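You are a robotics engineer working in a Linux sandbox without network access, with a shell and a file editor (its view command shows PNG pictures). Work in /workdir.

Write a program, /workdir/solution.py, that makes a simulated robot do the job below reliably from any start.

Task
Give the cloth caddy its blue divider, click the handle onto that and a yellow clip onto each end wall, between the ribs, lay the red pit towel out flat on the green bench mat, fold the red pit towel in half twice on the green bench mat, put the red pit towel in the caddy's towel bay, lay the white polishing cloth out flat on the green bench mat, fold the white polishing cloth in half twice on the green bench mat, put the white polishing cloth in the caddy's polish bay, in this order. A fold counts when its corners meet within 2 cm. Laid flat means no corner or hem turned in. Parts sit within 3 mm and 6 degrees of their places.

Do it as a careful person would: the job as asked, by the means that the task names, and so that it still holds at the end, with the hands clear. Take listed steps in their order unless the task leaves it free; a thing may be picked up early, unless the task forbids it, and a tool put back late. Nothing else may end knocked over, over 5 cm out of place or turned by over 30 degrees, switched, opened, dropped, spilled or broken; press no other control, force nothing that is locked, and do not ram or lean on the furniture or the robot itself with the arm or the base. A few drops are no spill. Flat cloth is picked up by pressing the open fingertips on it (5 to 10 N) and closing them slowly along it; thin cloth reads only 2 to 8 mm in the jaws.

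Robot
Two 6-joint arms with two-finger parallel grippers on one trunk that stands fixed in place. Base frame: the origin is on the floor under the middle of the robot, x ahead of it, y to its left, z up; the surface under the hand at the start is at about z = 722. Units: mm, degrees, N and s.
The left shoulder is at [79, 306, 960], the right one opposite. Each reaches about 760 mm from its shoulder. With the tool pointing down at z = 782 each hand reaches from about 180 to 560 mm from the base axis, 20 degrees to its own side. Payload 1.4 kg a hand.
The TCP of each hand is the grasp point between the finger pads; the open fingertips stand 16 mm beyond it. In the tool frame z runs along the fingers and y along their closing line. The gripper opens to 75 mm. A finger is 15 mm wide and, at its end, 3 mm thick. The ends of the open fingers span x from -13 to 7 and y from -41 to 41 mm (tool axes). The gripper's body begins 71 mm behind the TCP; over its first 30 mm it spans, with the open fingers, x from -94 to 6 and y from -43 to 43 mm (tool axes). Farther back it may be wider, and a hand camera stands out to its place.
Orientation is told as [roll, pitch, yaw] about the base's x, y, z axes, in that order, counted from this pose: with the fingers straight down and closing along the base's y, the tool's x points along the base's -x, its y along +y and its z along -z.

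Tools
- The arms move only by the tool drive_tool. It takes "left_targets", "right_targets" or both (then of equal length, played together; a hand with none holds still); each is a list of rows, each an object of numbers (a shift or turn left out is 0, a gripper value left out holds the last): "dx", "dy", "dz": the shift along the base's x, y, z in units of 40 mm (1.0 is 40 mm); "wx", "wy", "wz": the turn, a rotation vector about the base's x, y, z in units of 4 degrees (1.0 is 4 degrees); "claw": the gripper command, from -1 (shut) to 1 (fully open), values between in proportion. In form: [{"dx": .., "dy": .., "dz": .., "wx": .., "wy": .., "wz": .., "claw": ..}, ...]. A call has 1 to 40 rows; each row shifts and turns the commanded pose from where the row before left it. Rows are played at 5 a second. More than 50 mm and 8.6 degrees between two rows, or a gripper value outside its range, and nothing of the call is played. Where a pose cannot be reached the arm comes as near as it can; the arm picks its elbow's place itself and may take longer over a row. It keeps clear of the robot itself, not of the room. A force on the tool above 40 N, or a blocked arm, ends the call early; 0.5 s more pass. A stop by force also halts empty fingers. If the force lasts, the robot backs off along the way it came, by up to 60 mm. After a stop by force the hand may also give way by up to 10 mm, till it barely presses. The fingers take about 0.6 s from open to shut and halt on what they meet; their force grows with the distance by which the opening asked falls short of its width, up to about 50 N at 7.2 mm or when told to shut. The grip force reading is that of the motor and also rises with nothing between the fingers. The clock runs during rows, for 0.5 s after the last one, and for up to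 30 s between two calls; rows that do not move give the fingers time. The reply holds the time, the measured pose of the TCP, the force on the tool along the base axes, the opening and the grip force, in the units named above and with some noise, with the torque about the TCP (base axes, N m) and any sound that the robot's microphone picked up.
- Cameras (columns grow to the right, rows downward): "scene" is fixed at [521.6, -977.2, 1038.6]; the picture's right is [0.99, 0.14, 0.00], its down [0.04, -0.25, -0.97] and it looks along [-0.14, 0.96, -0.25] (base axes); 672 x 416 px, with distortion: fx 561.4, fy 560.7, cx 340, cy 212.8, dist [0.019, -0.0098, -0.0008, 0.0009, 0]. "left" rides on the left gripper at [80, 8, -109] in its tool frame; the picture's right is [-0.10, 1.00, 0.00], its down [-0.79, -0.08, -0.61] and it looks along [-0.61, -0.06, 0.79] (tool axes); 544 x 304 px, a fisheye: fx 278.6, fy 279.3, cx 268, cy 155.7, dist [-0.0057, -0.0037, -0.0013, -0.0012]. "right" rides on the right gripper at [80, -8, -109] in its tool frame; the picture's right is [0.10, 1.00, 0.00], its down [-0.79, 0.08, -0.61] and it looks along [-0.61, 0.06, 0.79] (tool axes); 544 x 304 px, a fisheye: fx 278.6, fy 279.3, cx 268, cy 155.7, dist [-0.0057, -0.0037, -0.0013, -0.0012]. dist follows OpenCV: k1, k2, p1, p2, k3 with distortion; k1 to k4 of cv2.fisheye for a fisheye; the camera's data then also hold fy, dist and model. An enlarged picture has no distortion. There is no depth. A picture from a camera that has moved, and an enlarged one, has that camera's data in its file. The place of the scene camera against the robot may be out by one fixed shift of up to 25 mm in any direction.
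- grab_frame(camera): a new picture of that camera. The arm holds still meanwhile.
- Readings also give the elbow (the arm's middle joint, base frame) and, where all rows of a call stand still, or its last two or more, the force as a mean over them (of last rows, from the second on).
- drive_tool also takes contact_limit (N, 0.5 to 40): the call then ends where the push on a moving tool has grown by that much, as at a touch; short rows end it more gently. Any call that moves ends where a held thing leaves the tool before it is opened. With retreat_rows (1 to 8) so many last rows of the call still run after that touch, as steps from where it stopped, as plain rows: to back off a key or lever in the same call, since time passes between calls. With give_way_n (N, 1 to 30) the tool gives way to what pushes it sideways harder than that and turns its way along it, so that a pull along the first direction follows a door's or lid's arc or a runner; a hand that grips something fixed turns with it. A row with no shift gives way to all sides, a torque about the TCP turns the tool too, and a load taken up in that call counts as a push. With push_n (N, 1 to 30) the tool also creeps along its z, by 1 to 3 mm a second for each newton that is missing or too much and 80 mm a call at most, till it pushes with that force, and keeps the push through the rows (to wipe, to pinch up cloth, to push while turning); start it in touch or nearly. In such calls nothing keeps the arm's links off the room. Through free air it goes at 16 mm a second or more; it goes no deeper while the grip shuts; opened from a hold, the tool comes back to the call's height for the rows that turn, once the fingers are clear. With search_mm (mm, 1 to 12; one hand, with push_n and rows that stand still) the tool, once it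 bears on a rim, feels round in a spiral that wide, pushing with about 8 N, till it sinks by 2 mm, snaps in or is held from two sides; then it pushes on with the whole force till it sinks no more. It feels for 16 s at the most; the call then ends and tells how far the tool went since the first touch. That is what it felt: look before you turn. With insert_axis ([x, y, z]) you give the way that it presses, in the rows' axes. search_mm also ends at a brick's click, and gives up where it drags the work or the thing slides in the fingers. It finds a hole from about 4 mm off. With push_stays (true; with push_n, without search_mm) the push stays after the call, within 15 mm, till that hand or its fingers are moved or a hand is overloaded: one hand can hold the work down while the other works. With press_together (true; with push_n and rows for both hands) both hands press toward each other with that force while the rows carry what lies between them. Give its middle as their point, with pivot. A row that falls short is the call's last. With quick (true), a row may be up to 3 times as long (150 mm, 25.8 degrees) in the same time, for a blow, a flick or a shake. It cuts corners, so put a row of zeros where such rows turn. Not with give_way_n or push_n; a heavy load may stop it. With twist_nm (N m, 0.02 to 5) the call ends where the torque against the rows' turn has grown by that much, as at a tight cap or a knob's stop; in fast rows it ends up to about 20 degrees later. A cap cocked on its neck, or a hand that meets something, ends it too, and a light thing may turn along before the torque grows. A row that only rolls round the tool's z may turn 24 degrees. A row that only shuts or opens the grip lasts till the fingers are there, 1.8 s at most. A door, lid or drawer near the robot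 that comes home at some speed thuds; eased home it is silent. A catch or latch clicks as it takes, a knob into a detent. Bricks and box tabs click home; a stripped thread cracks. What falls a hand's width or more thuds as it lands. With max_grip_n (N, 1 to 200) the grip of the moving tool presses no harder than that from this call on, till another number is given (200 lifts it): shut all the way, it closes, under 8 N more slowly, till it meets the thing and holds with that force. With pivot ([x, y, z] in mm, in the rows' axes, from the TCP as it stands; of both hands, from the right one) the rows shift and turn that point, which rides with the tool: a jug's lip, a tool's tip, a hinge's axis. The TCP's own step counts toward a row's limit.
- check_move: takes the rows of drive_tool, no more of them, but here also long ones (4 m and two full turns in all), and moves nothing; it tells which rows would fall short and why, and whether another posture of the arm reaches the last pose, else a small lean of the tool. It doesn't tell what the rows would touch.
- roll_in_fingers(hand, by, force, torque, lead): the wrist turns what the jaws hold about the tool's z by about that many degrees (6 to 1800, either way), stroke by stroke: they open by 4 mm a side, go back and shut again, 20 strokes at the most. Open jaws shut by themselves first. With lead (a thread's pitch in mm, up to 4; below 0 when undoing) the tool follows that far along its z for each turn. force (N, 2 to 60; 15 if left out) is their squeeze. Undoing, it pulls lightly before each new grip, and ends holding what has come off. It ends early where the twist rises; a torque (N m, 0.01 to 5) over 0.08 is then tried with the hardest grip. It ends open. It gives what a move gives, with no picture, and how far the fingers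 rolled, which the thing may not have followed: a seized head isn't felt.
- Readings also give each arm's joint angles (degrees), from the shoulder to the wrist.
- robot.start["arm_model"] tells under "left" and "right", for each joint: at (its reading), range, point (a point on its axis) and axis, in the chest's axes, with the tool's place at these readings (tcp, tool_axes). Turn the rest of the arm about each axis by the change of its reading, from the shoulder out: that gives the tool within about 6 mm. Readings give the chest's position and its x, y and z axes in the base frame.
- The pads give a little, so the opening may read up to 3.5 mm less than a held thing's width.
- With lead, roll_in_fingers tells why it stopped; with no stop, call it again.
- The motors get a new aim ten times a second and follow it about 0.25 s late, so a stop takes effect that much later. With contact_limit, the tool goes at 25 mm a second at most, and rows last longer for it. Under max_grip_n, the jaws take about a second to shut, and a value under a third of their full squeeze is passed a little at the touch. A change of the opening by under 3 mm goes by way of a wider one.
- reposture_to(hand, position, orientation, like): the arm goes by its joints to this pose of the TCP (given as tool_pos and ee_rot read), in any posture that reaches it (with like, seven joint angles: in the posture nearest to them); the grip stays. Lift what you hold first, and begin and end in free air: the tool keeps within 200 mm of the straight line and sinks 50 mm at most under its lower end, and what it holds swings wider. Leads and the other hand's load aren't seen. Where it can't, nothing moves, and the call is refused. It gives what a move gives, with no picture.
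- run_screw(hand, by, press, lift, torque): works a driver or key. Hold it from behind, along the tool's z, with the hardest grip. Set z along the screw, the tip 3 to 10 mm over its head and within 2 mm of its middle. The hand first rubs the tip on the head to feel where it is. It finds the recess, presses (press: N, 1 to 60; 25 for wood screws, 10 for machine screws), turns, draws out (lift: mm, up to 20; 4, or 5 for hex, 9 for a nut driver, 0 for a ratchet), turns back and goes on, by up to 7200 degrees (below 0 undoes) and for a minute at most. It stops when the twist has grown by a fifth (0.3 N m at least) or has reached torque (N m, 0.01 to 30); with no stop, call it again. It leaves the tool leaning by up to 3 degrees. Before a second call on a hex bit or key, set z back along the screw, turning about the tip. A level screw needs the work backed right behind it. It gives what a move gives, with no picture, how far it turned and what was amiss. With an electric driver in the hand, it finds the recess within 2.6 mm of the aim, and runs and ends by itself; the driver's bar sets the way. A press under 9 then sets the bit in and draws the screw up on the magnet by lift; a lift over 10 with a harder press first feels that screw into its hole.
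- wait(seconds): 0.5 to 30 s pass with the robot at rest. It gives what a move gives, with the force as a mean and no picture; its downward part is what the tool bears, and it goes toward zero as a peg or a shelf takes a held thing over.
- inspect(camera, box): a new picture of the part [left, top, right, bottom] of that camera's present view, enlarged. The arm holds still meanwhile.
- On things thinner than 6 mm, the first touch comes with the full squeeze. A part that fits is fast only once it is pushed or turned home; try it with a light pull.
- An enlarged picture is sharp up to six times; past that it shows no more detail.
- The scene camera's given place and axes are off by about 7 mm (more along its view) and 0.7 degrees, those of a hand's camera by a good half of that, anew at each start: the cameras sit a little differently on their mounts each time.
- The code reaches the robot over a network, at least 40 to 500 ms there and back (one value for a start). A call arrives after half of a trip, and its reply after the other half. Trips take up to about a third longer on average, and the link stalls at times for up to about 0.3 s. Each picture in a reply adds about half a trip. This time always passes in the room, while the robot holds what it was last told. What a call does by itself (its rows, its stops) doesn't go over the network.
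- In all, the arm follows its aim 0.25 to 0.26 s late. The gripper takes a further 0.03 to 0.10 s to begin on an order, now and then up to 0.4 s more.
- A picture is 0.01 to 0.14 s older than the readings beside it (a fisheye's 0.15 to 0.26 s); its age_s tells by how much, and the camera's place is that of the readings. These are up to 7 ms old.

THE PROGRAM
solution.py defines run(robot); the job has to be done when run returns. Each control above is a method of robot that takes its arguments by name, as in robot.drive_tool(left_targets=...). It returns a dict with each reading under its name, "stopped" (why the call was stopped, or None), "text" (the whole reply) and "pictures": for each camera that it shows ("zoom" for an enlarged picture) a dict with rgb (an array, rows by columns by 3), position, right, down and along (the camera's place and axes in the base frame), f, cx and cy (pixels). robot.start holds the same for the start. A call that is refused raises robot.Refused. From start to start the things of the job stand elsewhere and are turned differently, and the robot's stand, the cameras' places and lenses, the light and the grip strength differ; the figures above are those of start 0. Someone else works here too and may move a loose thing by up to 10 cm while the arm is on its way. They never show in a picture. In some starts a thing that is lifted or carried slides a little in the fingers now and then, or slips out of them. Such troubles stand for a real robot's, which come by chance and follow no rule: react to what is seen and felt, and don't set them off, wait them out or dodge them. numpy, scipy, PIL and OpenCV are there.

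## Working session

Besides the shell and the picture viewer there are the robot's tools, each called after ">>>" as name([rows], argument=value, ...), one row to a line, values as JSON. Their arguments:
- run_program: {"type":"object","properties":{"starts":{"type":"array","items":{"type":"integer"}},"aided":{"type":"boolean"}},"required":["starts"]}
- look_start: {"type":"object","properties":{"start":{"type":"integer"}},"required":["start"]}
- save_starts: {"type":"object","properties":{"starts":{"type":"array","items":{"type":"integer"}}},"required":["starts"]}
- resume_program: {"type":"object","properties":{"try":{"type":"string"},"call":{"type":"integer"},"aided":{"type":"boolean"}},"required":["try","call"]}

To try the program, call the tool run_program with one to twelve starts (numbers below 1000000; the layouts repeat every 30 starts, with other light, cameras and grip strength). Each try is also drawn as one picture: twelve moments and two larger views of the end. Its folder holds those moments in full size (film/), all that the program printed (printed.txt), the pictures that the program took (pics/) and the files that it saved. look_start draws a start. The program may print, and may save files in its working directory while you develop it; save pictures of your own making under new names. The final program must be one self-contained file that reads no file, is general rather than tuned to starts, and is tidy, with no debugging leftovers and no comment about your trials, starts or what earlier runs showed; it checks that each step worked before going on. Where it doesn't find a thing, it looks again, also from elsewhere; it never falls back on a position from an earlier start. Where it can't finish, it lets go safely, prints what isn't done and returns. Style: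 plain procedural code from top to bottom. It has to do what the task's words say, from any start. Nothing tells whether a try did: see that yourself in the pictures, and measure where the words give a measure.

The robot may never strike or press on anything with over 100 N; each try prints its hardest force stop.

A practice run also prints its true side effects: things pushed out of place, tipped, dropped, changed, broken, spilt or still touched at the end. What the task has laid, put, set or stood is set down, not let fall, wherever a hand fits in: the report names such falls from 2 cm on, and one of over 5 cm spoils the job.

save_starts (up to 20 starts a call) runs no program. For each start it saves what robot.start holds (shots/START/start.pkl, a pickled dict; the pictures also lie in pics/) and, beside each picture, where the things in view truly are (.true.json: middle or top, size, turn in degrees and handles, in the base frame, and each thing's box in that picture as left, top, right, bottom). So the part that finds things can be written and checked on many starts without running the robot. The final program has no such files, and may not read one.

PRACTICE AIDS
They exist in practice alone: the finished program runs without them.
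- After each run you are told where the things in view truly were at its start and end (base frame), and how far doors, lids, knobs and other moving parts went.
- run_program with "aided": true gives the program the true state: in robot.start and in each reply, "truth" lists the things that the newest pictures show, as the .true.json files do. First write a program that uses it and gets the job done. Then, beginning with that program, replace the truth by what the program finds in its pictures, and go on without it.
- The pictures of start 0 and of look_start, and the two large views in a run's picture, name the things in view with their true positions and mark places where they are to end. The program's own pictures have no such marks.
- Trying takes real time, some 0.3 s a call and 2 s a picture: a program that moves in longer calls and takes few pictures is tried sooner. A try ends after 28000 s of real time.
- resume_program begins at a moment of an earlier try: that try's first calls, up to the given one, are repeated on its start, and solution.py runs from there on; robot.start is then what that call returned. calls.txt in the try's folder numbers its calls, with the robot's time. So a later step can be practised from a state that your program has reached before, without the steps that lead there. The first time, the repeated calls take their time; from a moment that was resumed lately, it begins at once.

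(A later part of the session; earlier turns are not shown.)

>>> run_program(starts=[175,179,183,164,205,269,273,151,157,162,165,169], aided=true)

```text
start 175: the program ran to its end; ended at 334 s after 127 calls; force stops 0; side effects: none; picture: runs/029_start175/film.png
truly, at the start (base frame, mm): blue divider middle [625.0, -200.0, 757.0], turned -90.0 degrees; carrying handle middle [346.0, -19.0, 736.0], turned -2.0 degrees; yellow label clip middle [412.0, 31.0, 735.0], turned -90.0 degrees; yellow label clip middle [412.0, -45.0, 735.0], turned -90.0 degrees; red pit towel middle [622.0, -510.0, 738.0], its own corners [[530.0, -505.0, 725.0], [543.0, -595.0, 731.0], [728.0, -509.0, 726.0], [676.0, -386.0, 726.0]], 47% lying open; green bench mat top [435.0, -275.0, 724.0], turned -90.0 degrees; caddy's towel bay top [549.0, -7.0, 726.0], turned -90.0 degrees; white polishing cloth middle [358.0, -521.0, 739.0], its own corners [[279.0, -474.0, 723.0], [274.0, -537.0, 733.0], [444.0, -552.0, 723.0], [451.0, -475.0, 735.0]], 25% lying open; caddy's polish bay top [371.0, -7.0, 726.0], turned -90.0 degrees; green club t-shirt middle [418.0, 256.0, 748.0], its own corners (two of the hem, then the upper outer ends) [[524.0, 205.0, 724.0], [429.0, 300.0, 724.0], [426.0, 269.0, 728.0], [461.0, 167.0, 723.0]], the middle of its top edge [352.0, 272.0, 726.0], 22% lying open; folded blue t-shirt middle [688.0, 264.0, 753.0], turned -89.0 degrees; folded blue t-shirt middle [685.0, 267.0, 732.0], turned -91.0 degrees; cloth caddy middle [460.0, -7.0, 744.0], turned -90.0 degrees
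truly, at the end (base frame, mm): blue divider middle [625.0, -200.0, 757.0], turned -90.0 degrees; carrying handle middle [346.0, -19.0, 736.0], turned -2.0 degrees; yellow label clip middle [412.0, 31.0, 735.0], turned -90.0 degrees; yellow label clip middle [412.0, -45.0, 735.0], turned -90.0 degrees; red pit towel middle [555.0, -10.0, 739.0], its own corners [[491.0, -66.0, 729.0], [501.0, -59.0, 753.0], [504.0, -73.0, 747.0], [498.0, -76.0, 734.0]], 28% lying open; green bench mat top [435.0, -275.0, 724.0], turned -90.0 degrees; caddy's towel bay top [549.0, -7.0, 726.0], turned -90.0 degrees; white polishing cloth middle [358.0, -521.0, 739.0], its own corners [[279.0, -474.0, 723.0], [274.0, -537.0, 733.0], [444.0, -552.0, 723.0], [451.0, -475.0, 735.0]], 25% lying open; caddy's polish bay top [371.0, -7.0, 726.0], turned -90.0 degrees; cloth caddy middle [460.0, -7.0, 744.0], turned -90.0 degrees; green club t-shirt middle [418.0, 256.0, 748.0], its own corners (two of the hem, then the upper outer ends) [[524.0, 205.0, 724.0], [429.0, 300.0, 724.0], [426.0, 269.0, 728.0], [461.0, 167.0, 723.0]], the middle of its top edge [352.0, 272.0, 726.0], 22% lying open; folded blue t-shirt middle [688.0, 264.0, 753.0], turned -89.0 degrees; folded blue t-shirt middle [685.0, 267.0, 732.0], turned -91.0 degrees

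start 179: the program ran to its end; ended at 231 s after 93 calls; force stops 0; side effects: none; picture: runs/029_start179/film.png
truly, at the start (base frame, mm): blue divider middle [675.0, -150.0, 757.0], turned -90.0 degrees; carrying handle middle [372.0, 44.0, 736.0], turned -93.0 degrees; yellow label clip middle [462.0, 81.0, 735.0], turned -90.0 degrees; yellow label clip middle [462.0, 5.0, 735.0], turned -90.0 degrees; red pit towel middle [635.0, -517.0, 739.0], its own corners [[559.0, -485.0, 725.0], [549.0, -585.0, 730.0], [740.0, -541.0, 725.0], [686.0, -377.0, 727.0]], 46% lying open; green bench mat top [485.0, -225.0, 724.0], turned -90.0 degrees; caddy's towel bay top [599.0, 43.0, 726.0], turned -90.0 degrees; white polishing cloth middle [416.0, -490.0, 740.0], its own corners [[330.0, -437.0, 746.0], [343.0, -491.0, 742.0], [487.0, -530.0, 723.0], [467.0, -404.0, 723.0]], 25% lying open; caddy's polish bay top [421.0, 43.0, 726.0], turned -90.0 degrees; green club t-shirt middle [468.0, 306.0, 748.0], its own corners (two of the hem, then the upper outer ends) [[574.0, 255.0, 724.0], [479.0, 350.0, 724.0], [476.0, 319.0, 728.0], [511.0, 217.0, 723.0]], the middle of its top edge [402.0, 322.0, 726.0], 22% lying open; folded blue t-shirt middle [738.0, 314.0, 753.0], turned -89.0 degrees; folded blue t-shirt middle [735.0, 317.0, 732.0], turned -91.0 degrees; cloth caddy middle [510.0, 43.0, 744.0], turned -90.0 degrees
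truly, at the end (base frame, mm): blue divider middle [675.0, -150.0, 757.0], turned -90.0 degrees; carrying handle middle [372.0, 44.0, 736.0], turned -93.0 degrees; yellow label clip middle [462.0, 81.0, 735.0], turned -90.0 degrees; yellow label clip middle [462.0, 5.0, 735.0], turned -90.0 degrees; red pit towel middle [603.0, 35.0, 740.0], its own corners [[529.0, 14.0, 746.0], [539.0, -5.0, 729.0], [534.0, -13.0, 734.0], [526.0, -3.0, 739.0]], 25% lying open; green bench mat top [485.0, -225.0, 724.0], turned -90.0 degrees; caddy's towel bay top [599.0, 43.0, 726.0], turned -90.0 degrees; white polishing cloth middle [416.0, -490.0, 740.0], its own corners [[330.0, -437.0, 746.0], [343.0, -491.0, 742.0], [487.0, -530.0, 723.0], [467.0, -404.0, 723.0]], 25% lying open; caddy's polish bay top [421.0, 43.0, 726.0], turned -90.0 degrees; cloth caddy middle [510.0, 43.0, 744.0], turned -90.0 degrees; green club t-shirt middle [468.0, 306.0, 748.0], its own corners (two of the hem, then the upper outer ends) [[574.0, 255.0, 724.0], [479.0, 350.0, 724.0], [476.0, 319.0, 728.0], [511.0, 217.0, 723.0]], the middle of its top edge [402.0, 322.0, 726.0], 22% lying open; folded blue t-shirt middle [738.0, 314.0, 753.0], turned -89.0 degrees; folded blue t-shirt middle [735.0, 317.0, 732.0], turned -91.0 degrees

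start 183: the program ran to its end; ended at 251 s after 107 calls; force stops 0; side effects: none; picture: runs/029_start183/film.png
truly, at the start (base frame, mm): blue divider middle [575.0, -150.0, 757.0], turned -90.0 degrees; carrying handle middle [285.0, 43.0, 736.0], turned -90.0 degrees; yellow label clip middle [362.0, 81.0, 735.0], turned -90.0 degrees; yellow label clip middle [377.0, -8.0, 735.0], turned -49.0 degrees; red pit towel middle [543.0, -477.0, 737.0], its own corners [[452.0, -440.0, 725.0], [441.0, -527.0, 730.0], [644.0, -511.0, 725.0], [623.0, -349.0, 727.0]], 52% lying open; green bench mat top [385.0, -225.0, 724.0], turned -90.0 degrees; caddy's towel bay top [499.0, 43.0, 726.0], turned -90.0 degrees; white polishing cloth middle [321.0, -480.0, 740.0], its own corners [[242.0, -424.0, 723.0], [245.0, -488.0, 739.0], [408.0, -521.0, 723.0], [393.0, -417.0, 741.0]], 27% lying open; caddy's polish bay top [321.0, 43.0, 726.0], turned -90.0 degrees; cloth caddy middle [410.0, 43.0, 744.0], turned -90.0 degrees; green club t-shirt middle [367.0, 307.0, 748.0], its own corners (two of the hem, then the upper outer ends) [[474.0, 255.0, 724.0], [379.0, 350.0, 724.0], [376.0, 319.0, 728.0], [411.0, 218.0, 723.0]], the middle of its top edge [301.0, 322.0, 726.0], 22% lying open
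truly, at the end (base frame, mm): blue divider middle [575.0, -150.0, 757.0], turned -90.0 degrees; carrying handle middle [285.0, 43.0, 736.0], turned -90.0 degrees; yellow label clip middle [362.0, 81.0, 735.0], turned -90.0 degrees; yellow label clip middle [377.0, -8.0, 735.0], turned -49.0 degrees; red pit towel middle [412.0, -226.0, 731.0], its own corners [[341.0, -98.0, 727.0], [367.0, -353.0, 727.0], [384.0, -366.0, 736.0], [335.0, -116.0, 741.0]], 51% lying open; green bench mat top [385.0, -225.0, 724.0], turned -90.0 degrees; caddy's towel bay top [499.0, 43.0, 726.0], turned -90.0 degrees; white polishing cloth middle [321.0, -480.0, 740.0], its own corners [[242.0, -424.0, 723.0], [245.0, -488.0, 739.0], [408.0, -521.0, 723.0], [393.0, -417.0, 741.0]], 27% lying open; caddy's polish bay top [321.0, 43.0, 726.0], turned -90.0 degrees; green club t-shirt middle [367.0, 307.0, 748.0], its own corners (two of the hem, then the upper outer ends) [[474.0, 255.0, 724.0], [379.0, 350.0, 724.0], [376.0, 319.0, 728.0], [411.0, 218.0, 723.0]], the middle of its top edge [301.0, 322.0, 726.0], 22% lying open; cloth caddy middle [410.0, 43.0, 744.0], turned -90.0 degrees; folded blue t-shirt middle [638.0, 314.0, 753.0], turned -89.0 degrees; folded blue t-shirt middle [635.0, 318.0, 732.0], turned -91.0 degrees

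start 164: the program ran to its end; ended at 312 s after 137 calls; force stops 1, the hardest at 40 N; side effects: none; picture: runs/029_start164/film.png
truly, at the start (base frame, mm): blue divider middle [625.0, -100.0, 757.0], turned -90.0 degrees; carrying handle middle [335.0, 93.0, 736.0], turned -90.0 degrees; yellow label clip middle [412.0, 131.0, 735.0], turned -90.0 degrees; yellow label clip middle [396.0, 36.0, 735.0], turned 2.0 degrees; red pit towel middle [610.0, -399.0, 737.0], its own corners [[536.0, -375.0, 725.0], [523.0, -470.0, 729.0], [716.0, -494.0, 727.0], [666.0, -251.0, 726.0]], 52% lying open; green bench mat top [435.0, -175.0, 724.0], turned -90.0 degrees; caddy's towel bay top [549.0, 93.0, 726.0], turned -90.0 degrees; white polishing cloth middle [406.0, -437.0, 739.0], its own corners [[327.0, -379.0, 734.0], [327.0, -439.0, 739.0], [478.0, -480.0, 723.0], [459.0, -360.0, 723.0]], 24% lying open; caddy's polish bay top [371.0, 93.0, 726.0], turned -90.0 degrees; green club t-shirt middle [418.0, 356.0, 748.0], its own corners (two of the hem, then the upper outer ends) [[524.0, 305.0, 724.0], [429.0, 400.0, 724.0], [426.0, 369.0, 728.0], [461.0, 267.0, 723.0]], the middle of its top edge [352.0, 372.0, 726.0], 22% lying open; folded blue t-shirt middle [688.0, 364.0, 753.0], turned -89.0 degrees; folded blue t-shirt middle [685.0, 367.0, 732.0], turned -91.0 degrees; cloth caddy middle [460.0, 93.0, 744.0], turned -90.0 degrees
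truly, at the end (base frame, mm): blue divider middle [625.0, -100.0, 757.0], turned -90.0 degrees; carrying handle middle [335.0, 93.0, 736.0], turned -90.0 degrees; yellow label clip middle [412.0, 131.0, 735.0], turned -90.0 degrees; yellow label clip middle [396.0, 36.0, 735.0], turned 2.0 degrees; red pit towel middle [555.0, 83.0, 741.0], its own corners [[478.0, 80.0, 749.0], [482.0, 63.0, 729.0], [478.0, 45.0, 729.0], [474.0, 61.0, 735.0]], 25% lying open; green bench mat top [435.0, -175.0, 724.0], turned -90.0 degrees; caddy's towel bay top [549.0, 93.0, 726.0], turned -90.0 degrees; white polishing cloth middle [406.0, -437.0, 739.0], its own corners [[327.0, -379.0, 734.0], [327.0, -439.0, 739.0], [478.0, -480.0, 723.0], [459.0, -360.0, 723.0]], 24% lying open; caddy's polish bay top [371.0, 93.0, 726.0], turned -90.0 degrees; cloth caddy middle [460.0, 93.0, 744.0], turned -90.0 degrees; green club t-shirt middle [418.0, 356.0, 748.0], its own corners (two of the hem, then the upper outer ends) [[524.0, 305.0, 724.0], [429.0, 400.0, 724.0], [426.0, 369.0, 728.0], [461.0, 267.0, 723.0]], the middle of its top edge [352.0, 372.0, 726.0], 22% lying open; folded blue t-shirt middle [688.0, 364.0, 753.0], turned -89.0 degrees; folded blue t-shirt middle [685.0, 367.0, 732.0], turned -91.0 degrees

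start 205: the program ran to its end; ended at 293 s after 124 calls; force stops 0; side effects: none; picture: runs/029_start205/film.png
truly, at the start (base frame, mm): blue divider middle [625.0, -200.0, 757.0], turned -90.0 degrees; carrying handle middle [346.0, -19.0, 736.0], turned -2.0 degrees; yellow label clip middle [412.0, 31.0, 735.0], turned -90.0 degrees; yellow label clip middle [412.0, -45.0, 735.0], turned -90.0 degrees; red pit towel middle [623.0, -510.0, 738.0], its own corners [[530.0, -505.0, 725.0], [543.0, -595.0, 731.0], [728.0, -508.0, 726.0], [676.0, -386.0, 726.0]], 47% lying open; green bench mat top [435.0, -275.0, 724.0], turned -90.0 degrees; caddy's towel bay top [549.0, -7.0, 726.0], turned -90.0 degrees; white polishing cloth middle [359.0, -521.0, 739.0], its own corners [[279.0, -474.0, 723.0], [274.0, -536.0, 733.0], [444.0, -551.0, 723.0], [451.0, -475.0, 735.0]], 25% lying open; caddy's polish bay top [371.0, -7.0, 726.0], turned -90.0 degrees; green club t-shirt middle [417.0, 257.0, 748.0], its own corners (two of the hem, then the upper outer ends) [[524.0, 205.0, 724.0], [429.0, 300.0, 724.0], [426.0, 269.0, 728.0], [461.0, 168.0, 723.0]], the middle of its top edge [351.0, 272.0, 726.0], 22% lying open; folded blue t-shirt middle [688.0, 264.0, 753.0], turned -89.0 degrees; folded blue t-shirt middle [685.0, 268.0, 732.0], turned -91.0 degrees; cloth caddy middle [460.0, -7.0, 744.0], turned -90.0 degrees
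truly, at the end (base frame, mm): blue divider middle [625.0, -200.0, 757.0], turned -90.0 degrees; carrying handle middle [348.0, -16.0, 736.0], turned -1.0 degrees; yellow label clip middle [413.0, 33.0, 735.0], turned -90.0 degrees; yellow label clip middle [414.0, -42.0, 735.0], turned -89.0 degrees; red pit towel middle [549.0, -9.0, 739.0], its own corners [[485.0, -35.0, 749.0], [474.0, -48.0, 729.0], [478.0, -63.0, 735.0], [479.0, -56.0, 741.0]], 27% lying open; green bench mat top [435.0, -275.0, 724.0], turned -90.0 degrees; caddy's towel bay top [551.0, -4.0, 726.0], turned -90.0 degrees; white polishing cloth middle [359.0, -521.0, 739.0], its own corners [[279.0, -474.0, 723.0], [274.0, -536.0, 733.0], [444.0, -551.0, 723.0], [451.0, -475.0, 735.0]], 25% lying open; caddy's polish bay top [373.0, -5.0, 726.0], turned -90.0 degrees; cloth caddy middle [462.0, -4.0, 744.0], turned -90.0 degrees; green club t-shirt middle [417.0, 257.0, 748.0], its own corners (two of the hem, then the upper outer ends) [[524.0, 205.0, 724.0], [429.0, 300.0, 724.0], [426.0, 269.0, 728.0], [461.0, 168.0, 723.0]], the middle of its top edge [351.0, 272.0, 726.0], 22% lying open; folded blue t-shirt middle [688.0, 264.0, 753.0], turned -89.0 degrees; folded blue t-shirt middle [685.0, 268.0, 732.0], turned -91.0 degrees

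start 269: the program ran to its end; ended at 314 s after 197 calls; force stops 0; side effects: none; picture: runs/029_start269/film.png
truly, at the start (base frame, mm): blue divider middle [675.0, -150.0, 757.0], turned -90.0 degrees; carrying handle middle [372.0, 44.0, 736.0], turned -93.0 degrees; yellow label clip middle [462.0, 81.0, 735.0], turned -90.0 degrees; yellow label clip middle [462.0, 5.0, 735.0], turned -90.0 degrees; red pit towel middle [635.0, -517.0, 739.0], its own corners [[559.0, -485.0, 725.0], [549.0, -585.0, 730.0], [741.0, -541.0, 725.0], [686.0, -376.0, 727.0]], 46% lying open; green bench mat top [485.0, -225.0, 724.0], turned -90.0 degrees; caddy's towel bay top [599.0, 43.0, 726.0], turned -90.0 degrees; white polishing cloth middle [416.0, -490.0, 740.0], its own corners [[330.0, -437.0, 746.0], [343.0, -491.0, 742.0], [487.0, -530.0, 723.0], [468.0, -404.0, 723.0]], 25% lying open; caddy's polish bay top [421.0, 43.0, 726.0], turned -90.0 degrees; cloth caddy middle [510.0, 43.0, 744.0], turned -90.0 degrees; green club t-shirt middle [467.0, 307.0, 748.0], its own corners (two of the hem, then the upper outer ends) [[574.0, 255.0, 724.0], [479.0, 350.0, 724.0], [476.0, 319.0, 728.0], [511.0, 218.0, 723.0]], the middle of its top edge [401.0, 322.0, 726.0], 22% lying open
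truly, at the end (base frame, mm): blue divider middle [675.0, -150.0, 757.0], turned -90.0 degrees; carrying handle middle [372.0, 45.0, 736.0], turned -93.0 degrees; yellow label clip middle [688.0, 44.0, 761.0], turned -90.0 degrees; yellow label clip middle [333.0, 44.0, 761.0], turned -92.0 degrees; red pit towel middle [635.0, -517.0, 739.0], its own corners [[559.0, -485.0, 725.0], [549.0, -585.0, 730.0], [741.0, -541.0, 725.0], [686.0, -376.0, 727.0]], 46% lying open; green bench mat top [485.0, -225.0, 724.0], turned -90.0 degrees; caddy's towel bay top [599.0, 44.0, 726.0], turned -90.0 degrees; white polishing cloth middle [416.0, -490.0, 740.0], its own corners [[330.0, -437.0, 746.0], [343.0, -491.0, 742.0], [487.0, -530.0, 723.0], [468.0, -404.0, 723.0]], 25% lying open; caddy's polish bay top [421.0, 44.0, 726.0], turned -90.0 degrees; cloth caddy middle [510.0, 44.0, 744.0], turned -90.0 degrees; green club t-shirt middle [467.0, 307.0, 748.0], its own corners (two of the hem, then the upper outer ends) [[574.0, 255.0, 724.0], [479.0, 350.0, 724.0], [476.0, 319.0, 728.0], [511.0, 218.0, 723.0]], the middle of its top edge [401.0, 322.0, 726.0], 22% lying open

start 273: the program ran to its end; ended at 285 s after 157 calls; force stops 0; side effects: none; picture: runs/029_start273/film.png
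truly, at the start (base frame, mm): blue divider middle [575.0, -150.0, 757.0], turned -90.0 degrees; carrying handle middle [285.0, 43.0, 736.0], turned -90.0 degrees; yellow label clip middle [362.0, 81.0, 735.0], turned -90.0 degrees; yellow label clip middle [377.0, -8.0, 735.0], turned -49.0 degrees; red pit towel middle [543.0, -477.0, 737.0], its own corners [[452.0, -440.0, 725.0], [441.0, -527.0, 730.0], [644.0, -511.0, 725.0], [623.0, -349.0, 727.0]], 52% lying open; green bench mat top [385.0, -225.0, 724.0], turned -90.0 degrees; caddy's towel bay top [499.0, 43.0, 726.0], turned -90.0 degrees; white polishing cloth middle [321.0, -480.0, 740.0], its own corners [[242.0, -424.0, 723.0], [245.0, -488.0, 739.0], [408.0, -521.0, 723.0], [393.0, -417.0, 741.0]], 27% lying open; caddy's polish bay top [321.0, 43.0, 726.0], turned -90.0 degrees; cloth caddy middle [410.0, 43.0, 744.0], turned -90.0 degrees; green club t-shirt middle [367.0, 307.0, 748.0], its own corners (two of the hem, then the upper outer ends) [[474.0, 255.0, 724.0], [379.0, 350.0, 724.0], [376.0, 319.0, 728.0], [411.0, 218.0, 723.0]], the middle of its top edge [301.0, 322.0, 726.0], 22% lying open
truly, at the end (base frame, mm): blue divider middle [575.0, -150.0, 757.0], turned -90.0 degrees; carrying handle middle [285.0, 43.0, 736.0], turned -90.0 degrees; yellow label clip middle [588.0, 43.0, 761.0], turned -90.0 degrees; yellow label clip middle [233.0, 43.0, 761.0], turned -89.0 degrees; red pit towel middle [543.0, -477.0, 737.0], its own corners [[452.0, -440.0, 725.0], [441.0, -527.0, 730.0], [644.0, -511.0, 725.0], [623.0, -349.0, 727.0]], 52% lying open; green bench mat top [385.0, -225.0, 724.0], turned -90.0 degrees; caddy's towel bay top [499.0, 43.0, 726.0], turned -90.0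 degrees; white polishing cloth middle [321.0, -480.0, 740.0], its own corners [[242.0, -424.0, 723.0], [245.0, -488.0, 739.0], [408.0, -521.0, 723.0], [393.0, -417.0, 741.0]], 27% lying open; caddy's polish bay top [321.0, 43.0, 726.0], turned -90.0 degrees; cloth caddy middle [410.0, 43.0, 744.0], turned -90.0 degrees; green club t-shirt middle [367.0, 307.0, 748.0], its own corners (two of the hem, then the upper outer ends) [[474.0, 255.0, 724.0], [379.0, 350.0, 724.0], [376.0, 319.0, 728.0], [411.0, 218.0, 723.0]], the middle of its top edge [301.0, 322.0, 726.0], 22% lying open

start 151: the program ran to its end; ended at 441 s after 181 calls; force stops 0; side effects: none; picture: runs/029_start151/film.png
truly, at the start (base frame, mm): blue divider middle [575.0, -150.0, 757.0], turned -90.0 degrees; carrying handle middle [285.0, 43.0, 736.0], turned -90.0 degrees; yellow label clip middle [347.0, 64.0, 735.0], turned 147.0 degrees; yellow label clip middle [362.0, 5.0, 735.0], turned -90.0 degrees; red pit towel middle [607.0, -461.0, 740.0], its own corners [[580.0, -412.0, 726.0], [517.0, -519.0, 725.0], [729.0, -518.0, 727.0], [652.0, -340.0, 726.0]], 44% lying open; green bench mat top [385.0, -225.0, 724.0], turned -90.0 degrees; caddy's towel bay top [499.0, 43.0, 726.0], turned -90.0 degrees; white polishing cloth middle [372.0, -488.0, 737.0], its own corners [[312.0, -423.0, 723.0], [294.0, -476.0, 736.0], [440.0, -542.0, 723.0], [450.0, -437.0, 723.0]], 26% lying open; caddy's polish bay top [321.0, 43.0, 726.0], turned -90.0 degrees; cloth caddy middle [410.0, 43.0, 744.0], turned -90.0 degrees; green club t-shirt middle [368.0, 306.0, 748.0], its own corners (two of the hem, then the upper outer ends) [[474.0, 255.0, 724.0], [379.0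, 350.0, 724.0], [376.0, 319.0, 728.0], [411.0, 217.0, 723.0]], the middle of its top edge [302.0, 322.0, 726.0], 22% lying open
truly, at the end (base frame, mm): blue divider middle [573.0, -150.0, 757.0], turned -90.0 degrees; carrying handle middle [285.0, 43.0, 736.0], turned -90.0 degrees; yellow label clip middle [347.0, 64.0, 735.0], turned 147.0 degrees; yellow label clip middle [362.0, 5.0, 735.0], turned -90.0 degrees; red pit towel middle [607.0, -461.0, 740.0], its own corners [[580.0, -412.0, 726.0], [517.0, -519.0, 725.0], [729.0, -518.0, 727.0], [652.0, -340.0, 726.0]], 44% lying open; green bench mat top [385.0, -225.0, 724.0], turned -90.0 degrees; caddy's towel bay top [499.0, 43.0, 726.0], turned -90.0 degrees; white polishing cloth middle [499.0, 66.0, 737.0], its own corners [[423.0, 52.0, 744.0], [440.0, 22.0, 743.0], [419.0, 42.0, 732.0], [428.0, 25.0, 727.0]], 22% lying open; caddy's polish bay top [321.0, 43.0, 726.0], turned -90.0 degrees; cloth caddy middle [410.0, 43.0, 744.0], turned -90.0 degrees; green club t-shirt middle [368.0, 306.0, 748.0], its own corners (two of the hem, then the upper outer ends) [[474.0, 255.0, 724.0], [379.0, 350.0, 724.0], [376.0, 319.0, 728.0], [411.0, 217.0, 723.0]], the middle of its top edge [302.0, 322.0, 726.0], 22% lying open; folded blue t-shirt middle [638.0, 314.0, 753.0], turned -89.0 degrees; folded blue t-shirt middle [635.0, 317.0, 732.0], turned -91.0 degrees

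start 157: the program ran to its end; ended at 340 s after 143 calls; force stops 1, the hardest at 40 N; side effects: none; picture: runs/029_start157/film.png
truly, at the start (base frame, mm): blue divider middle [575.0, -100.0, 757.0], turned -90.0 degrees; carrying handle middle [288.0, 76.0, 736.0], turned -16.0 degrees; yellow label clip middle [363.0, 91.0, 735.0], turned -122.0 degrees; yellow label clip middle [368.0, 32.0, 735.0], turned -1.0 degrees; red pit towel middle [594.0, -452.0, 738.0], its own corners [[523.0, -432.0, 725.0], [518.0, -535.0, 731.0], [710.0, -531.0, 726.0], [622.0, -299.0, 726.0]], 51% lying open; green bench mat top [385.0, -175.0, 724.0], turned -90.0 degrees; caddy's towel bay top [499.0, 93.0, 726.0], turned -90.0 degrees; white polishing cloth middle [303.0, -438.0, 738.0], its own corners [[223.0, -394.0, 727.0], [225.0, -476.0, 737.0], [374.0, -443.0, 723.0], [337.0, -343.0, 723.0]], 27% lying open; caddy's polish bay top [321.0, 93.0, 726.0], turned -90.0 degrees; green club t-shirt middle [367.0, 357.0, 748.0], its own corners (two of the hem, then the upper outer ends) [[474.0, 305.0, 724.0], [379.0, 400.0, 724.0], [376.0, 369.0, 728.0], [411.0, 268.0, 723.0]], the middle of its top edge [301.0, 372.0, 726.0], 22% lying open; folded blue t-shirt middle [638.0, 364.0, 753.0], turned -89.0 degrees; folded blue t-shirt middle [635.0, 368.0, 732.0], turned -91.0 degrees; cloth caddy middle [410.0, 93.0, 744.0], turned -90.0 degrees
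truly, at the end (base frame, mm): blue divider middle [575.0, -100.0, 757.0], turned -90.0 degrees; carrying handle middle [288.0, 76.0, 736.0], turned -16.0 degrees; yellow label clip middle [363.0, 91.0, 735.0], turned -122.0 degrees; yellow label clip middle [368.0, 32.0, 735.0], turned -1.0 degrees; red pit towel middle [594.0, -452.0, 738.0], its own corners [[523.0, -432.0, 725.0], [518.0, -535.0, 731.0], [710.0, -531.0, 726.0], [622.0, -299.0, 726.0]], 51% lying open; green bench mat top [385.0, -175.0, 724.0], turned -90.0 degrees; caddy's towel bay top [499.0, 93.0, 726.0], turned -90.0 degrees; white polishing cloth middle [396.0, -201.0, 731.0], its own corners [[340.0, -283.0, 728.0], [335.0, -283.0, 727.0], [316.0, -125.0, 725.0], [348.0, -268.0, 729.0]], 34% lying open; caddy's polish bay top [321.0, 93.0, 726.0], turned -90.0 degrees; green club t-shirt middle [367.0, 357.0, 748.0], its own corners (two of the hem, then the upper outer ends) [[474.0, 305.0, 724.0], [379.0, 400.0, 724.0], [376.0, 369.0, 728.0], [411.0, 268.0, 723.0]], the middle of its top edge [301.0, 372.0, 726.0], 22% lying open; cloth caddy middle [410.0, 93.0, 744.0], turned -90.0 degrees; folded blue t-shirt middle [638.0, 364.0, 753.0], turned -89.0 degrees; folded blue t-shirt middle [635.0, 368.0, 732.0], turned -91.0 degrees

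start 162: the program ran to its end; ended at 391 s after 161 calls; force stops 0; side effects: none; picture: runs/029_start162/film.png
truly, at the start (base frame, mm): blue divider middle [575.0, -150.0, 757.0], turned -90.0 degrees; carrying handle middle [285.0, 43.0, 736.0], turned -90.0 degrees; yellow label clip middle [362.0, 81.0, 735.0], turned -90.0 degrees; yellow label clip middle [362.0, 5.0, 735.0], turned -90.0 degrees; red pit towel middle [603.0, -456.0, 738.0], its own corners [[530.0, -423.0, 725.0], [519.0, -536.0, 728.0], [709.0, -473.0, 725.0], [644.0, -312.0, 727.0]], 46% lying open; green bench mat top [385.0, -225.0, 724.0], turned -90.0 degrees; caddy's towel bay top [499.0, 43.0, 726.0], turned -90.0 degrees; white polishing cloth middle [352.0, -498.0, 738.0], its own corners [[276.0, -437.0, 725.0], [278.0, -505.0, 745.0], [427.0, -548.0, 723.0], [407.0, -421.0, 723.0]], 26% lying open; caddy's polish bay top [321.0, 43.0, 726.0], turned -90.0 degrees; green club t-shirt middle [367.0, 307.0, 748.0], its own corners (two of the hem, then the upper outer ends) [[474.0, 255.0, 724.0], [379.0, 350.0, 724.0], [376.0, 319.0, 728.0], [411.0, 218.0, 723.0]], the middle of its top edge [301.0, 322.0, 726.0], 22% lying open; folded blue t-shirt middle [638.0, 314.0, 753.0], turned -89.0 degrees; folded blue t-shirt middle [635.0, 318.0, 732.0], turned -91.0 degrees; cloth caddy middle [410.0, 43.0, 744.0], turned -90.0 degrees
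truly, at the end (base frame, mm): blue divider middle [575.0, -150.0, 757.0], turned -90.0 degrees; carrying handle middle [285.0, 43.0, 736.0], turned -90.0 degrees; yellow label clip middle [362.0, 82.0, 735.0], turned -90.0 degrees; yellow label clip middle [362.0, 6.0, 735.0], turned -90.0 degrees; red pit towel middle [603.0, -456.0, 738.0], its own corners [[530.0, -423.0, 725.0], [519.0, -536.0, 728.0], [709.0, -473.0, 725.0], [644.0, -312.0, 727.0]], 46% lying open; green bench mat top [385.0, -225.0, 724.0], turned -90.0 degrees; caddy's towel bay top [499.0, 44.0, 726.0], turned -90.0 degrees; white polishing cloth middle [513.0, 63.0, 732.0], its own corners [[459.0, -4.0, 729.0], [462.0, -3.0, 727.0], [454.0, 6.0, 739.0], [471.0, -8.0, 729.0]], 25% lying open; caddy's polish bay top [321.0, 44.0, 726.0], turned -90.0 degrees; cloth caddy middle [410.0, 44.0, 744.0], turned -90.0 degrees; green club t-shirt middle [367.0, 307.0, 748.0], its own corners (two of the hem, then the upper outer ends) [[474.0, 255.0, 724.0], [379.0, 350.0, 724.0], [376.0, 319.0, 728.0], [411.0, 218.0, 723.0]], the middle of its top edge [301.0, 322.0, 726.0], 22% lying open; folded blue t-shirt middle [638.0, 314.0, 753.0], turned -89.0 degrees; folded blue t-shirt middle [635.0, 318.0, 732.0], turned -91.0 degrees

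start 165: the program ran to its end; ended at 442 s after 156 calls; force stops 0; side effects: none; picture: runs/029_start165/film.png
truly, at the start (base frame, mm): blue divider middle [575.0, -150.0, 757.0], turned -90.0 degrees; carrying handle middle [285.0, 43.0, 736.0], turned -90.0 degrees; yellow label clip middle [362.0, 81.0, 735.0], turned -90.0 degrees; yellow label clip middle [362.0, 5.0, 735.0], turned -90.0 degrees; red pit towel middle [612.0, -497.0, 738.0], its own corners [[539.0, -464.0, 725.0], [529.0, -577.0, 728.0], [720.0, -514.0, 725.0], [653.0, -353.0, 727.0]], 47% lying open; green bench mat top [385.0, -225.0, 724.0], turned -90.0 degrees; caddy's towel bay top [499.0, 43.0, 726.0], turned -90.0 degrees; white polishing cloth middle [380.0, -501.0, 741.0], its own corners [[289.0, -447.0, 742.0], [298.0, -520.0, 736.0], [468.0, -539.0, 723.0], [409.0, -410.0, 723.0]], 26% lying open; caddy's polish bay top [321.0, 43.0, 726.0], turned -90.0 degrees; cloth caddy middle [410.0, 43.0, 744.0], turned -90.0 degrees; green club t-shirt middle [367.0, 307.0, 748.0], its own corners (two of the hem, then the upper outer ends) [[474.0, 255.0, 724.0], [379.0, 350.0, 724.0], [376.0, 319.0, 728.0], [411.0, 218.0, 723.0]], the middle of its top edge [301.0, 322.0, 726.0], 22% lying open
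truly, at the end (base frame, mm): blue divider middle [575.0, -150.0, 757.0], turned -90.0 degrees; carrying handle middle [285.0, 43.0, 736.0], turned -90.0 degrees; yellow label clip middle [362.0, 81.0, 735.0], turned -90.0 degrees; yellow label clip middle [362.0, 5.0, 735.0], turned -90.0 degrees; red pit towel middle [612.0, -497.0, 738.0], its own corners [[539.0, -464.0, 725.0], [529.0, -577.0, 728.0], [720.0, -514.0, 725.0], [653.0, -353.0, 727.0]], 47% lying open; green bench mat top [385.0, -225.0, 724.0], turned -90.0 degrees; caddy's towel bay top [499.0, 43.0, 726.0], turned -90.0 degrees; white polishing cloth middle [502.0, 60.0, 739.0], its own corners [[457.0, 74.0, 727.0], [468.0, 77.0, 729.0], [426.0, 28.0, 741.0], [452.0, 55.0, 727.0]], 21% lying open; caddy's polish bay top [321.0, 43.0, 726.0], turned -90.0 degrees; cloth caddy middle [410.0, 43.0, 744.0], turned -90.0 degrees; green club t-shirt middle [367.0, 307.0, 748.0], its own corners (two of the hem, then the upper outer ends) [[474.0, 255.0, 724.0], [379.0, 350.0, 724.0], [376.0, 319.0, 728.0], [411.0, 218.0, 723.0]], the middle of its top edge [301.0, 322.0, 726.0], 22% lying open; folded blue t-shirt middle [638.0, 314.0, 753.0], turned -89.0 degrees; folded blue t-shirt middle [635.0, 318.0, 732.0], turned -91.0 degrees

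start 169: the program ran to its end; ended at 360 s after 120 calls; force stops 0; side effects: none; picture: runs/029_start169/film.png
truly, at the start (base frame, mm): blue divider middle [575.0, -150.0, 757.0], turned -90.0 degrees; carrying handle middle [285.0, 43.0, 736.0], turned -90.0 degrees; yellow label clip middle [362.0, 81.0, 735.0], turned -90.0 degrees; yellow label clip middle [352.0, 15.0, 735.0], turned -179.0 degrees; red pit towel middle [617.0, -459.0, 739.0], its own corners [[546.0, -432.0, 725.0], [532.0, -533.0, 731.0], [720.0, -493.0, 725.0], [665.0, -315.0, 726.0]], 46% lying open; green bench mat top [385.0, -225.0, 724.0], turned -90.0 degrees; caddy's towel bay top [499.0, 43.0, 726.0], turned -90.0 degrees; white polishing cloth middle [390.0, -507.0, 739.0], its own corners [[312.0, -459.0, 741.0], [313.0, -531.0, 739.0], [461.0, -512.0, 723.0], [408.0, -409.0, 723.0]], 24% lying open; caddy's polish bay top [321.0, 43.0, 726.0], turned -90.0 degrees; green club t-shirt middle [367.0, 307.0, 748.0], its own corners (two of the hem, then the upper outer ends) [[474.0, 255.0, 724.0], [379.0, 350.0, 724.0], [376.0, 319.0, 728.0], [411.0, 218.0, 723.0]], the middle of its top edge [301.0, 322.0, 726.0], 22% lying open; folded blue t-shirt middle [638.0, 314.0, 753.0], turned -89.0 degrees; folded blue t-shirt middle [635.0, 318.0, 732.0], turned -91.0 degrees; cloth caddy middle [410.0, 43.0, 744.0], turned -90.0 degrees
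truly, at the end (base frame, mm): blue divider middle [575.0, -150.0, 757.0], turned -90.0 degrees; carrying handle middle [285.0, 43.0, 736.0], turned -90.0 degrees; yellow label clip middle [362.0, 81.0, 735.0], turned -90.0 degrees; yellow label clip middle [352.0, 15.0, 735.0], turned -179.0 degrees; red pit towel middle [617.0, -459.0, 739.0], its own corners [[546.0, -432.0, 725.0], [532.0, -533.0, 731.0], [720.0, -493.0, 725.0], [665.0, -315.0, 726.0]], 46% lying open; green bench mat top [385.0, -225.0, 724.0], turned -90.0 degrees; caddy's towel bay top [499.0, 43.0, 726.0], turned -90.0 degrees; white polishing cloth middle [547.0, -304.0, 737.0], its own corners [[629.0, -232.0, 723.0], [445.0, -247.0, 725.0], [557.0, -337.0, 773.0], [552.0, -306.0, 749.0]], 27% lying open; caddy's polish bay top [321.0, 43.0, 726.0], turned -90.0 degrees; green club t-shirt middle [367.0, 307.0, 748.0], its own corners (two of the hem, then the upper outer ends) [[474.0, 255.0, 724.0], [379.0, 350.0, 724.0], [376.0, 319.0, 728.0], [411.0, 218.0, 723.0]], the middle of its top edge [301.0, 322.0, 726.0], 22% lying open; cloth caddy middle [410.0, 43.0, 744.0], turned -90.0 degrees; folded blue t-shirt middle [638.0, 314.0, 753.0], turned -89.0 degrees; folded blue t-shirt middle [635.0, 318.0, 732.0], turned -91.0 degrees
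```

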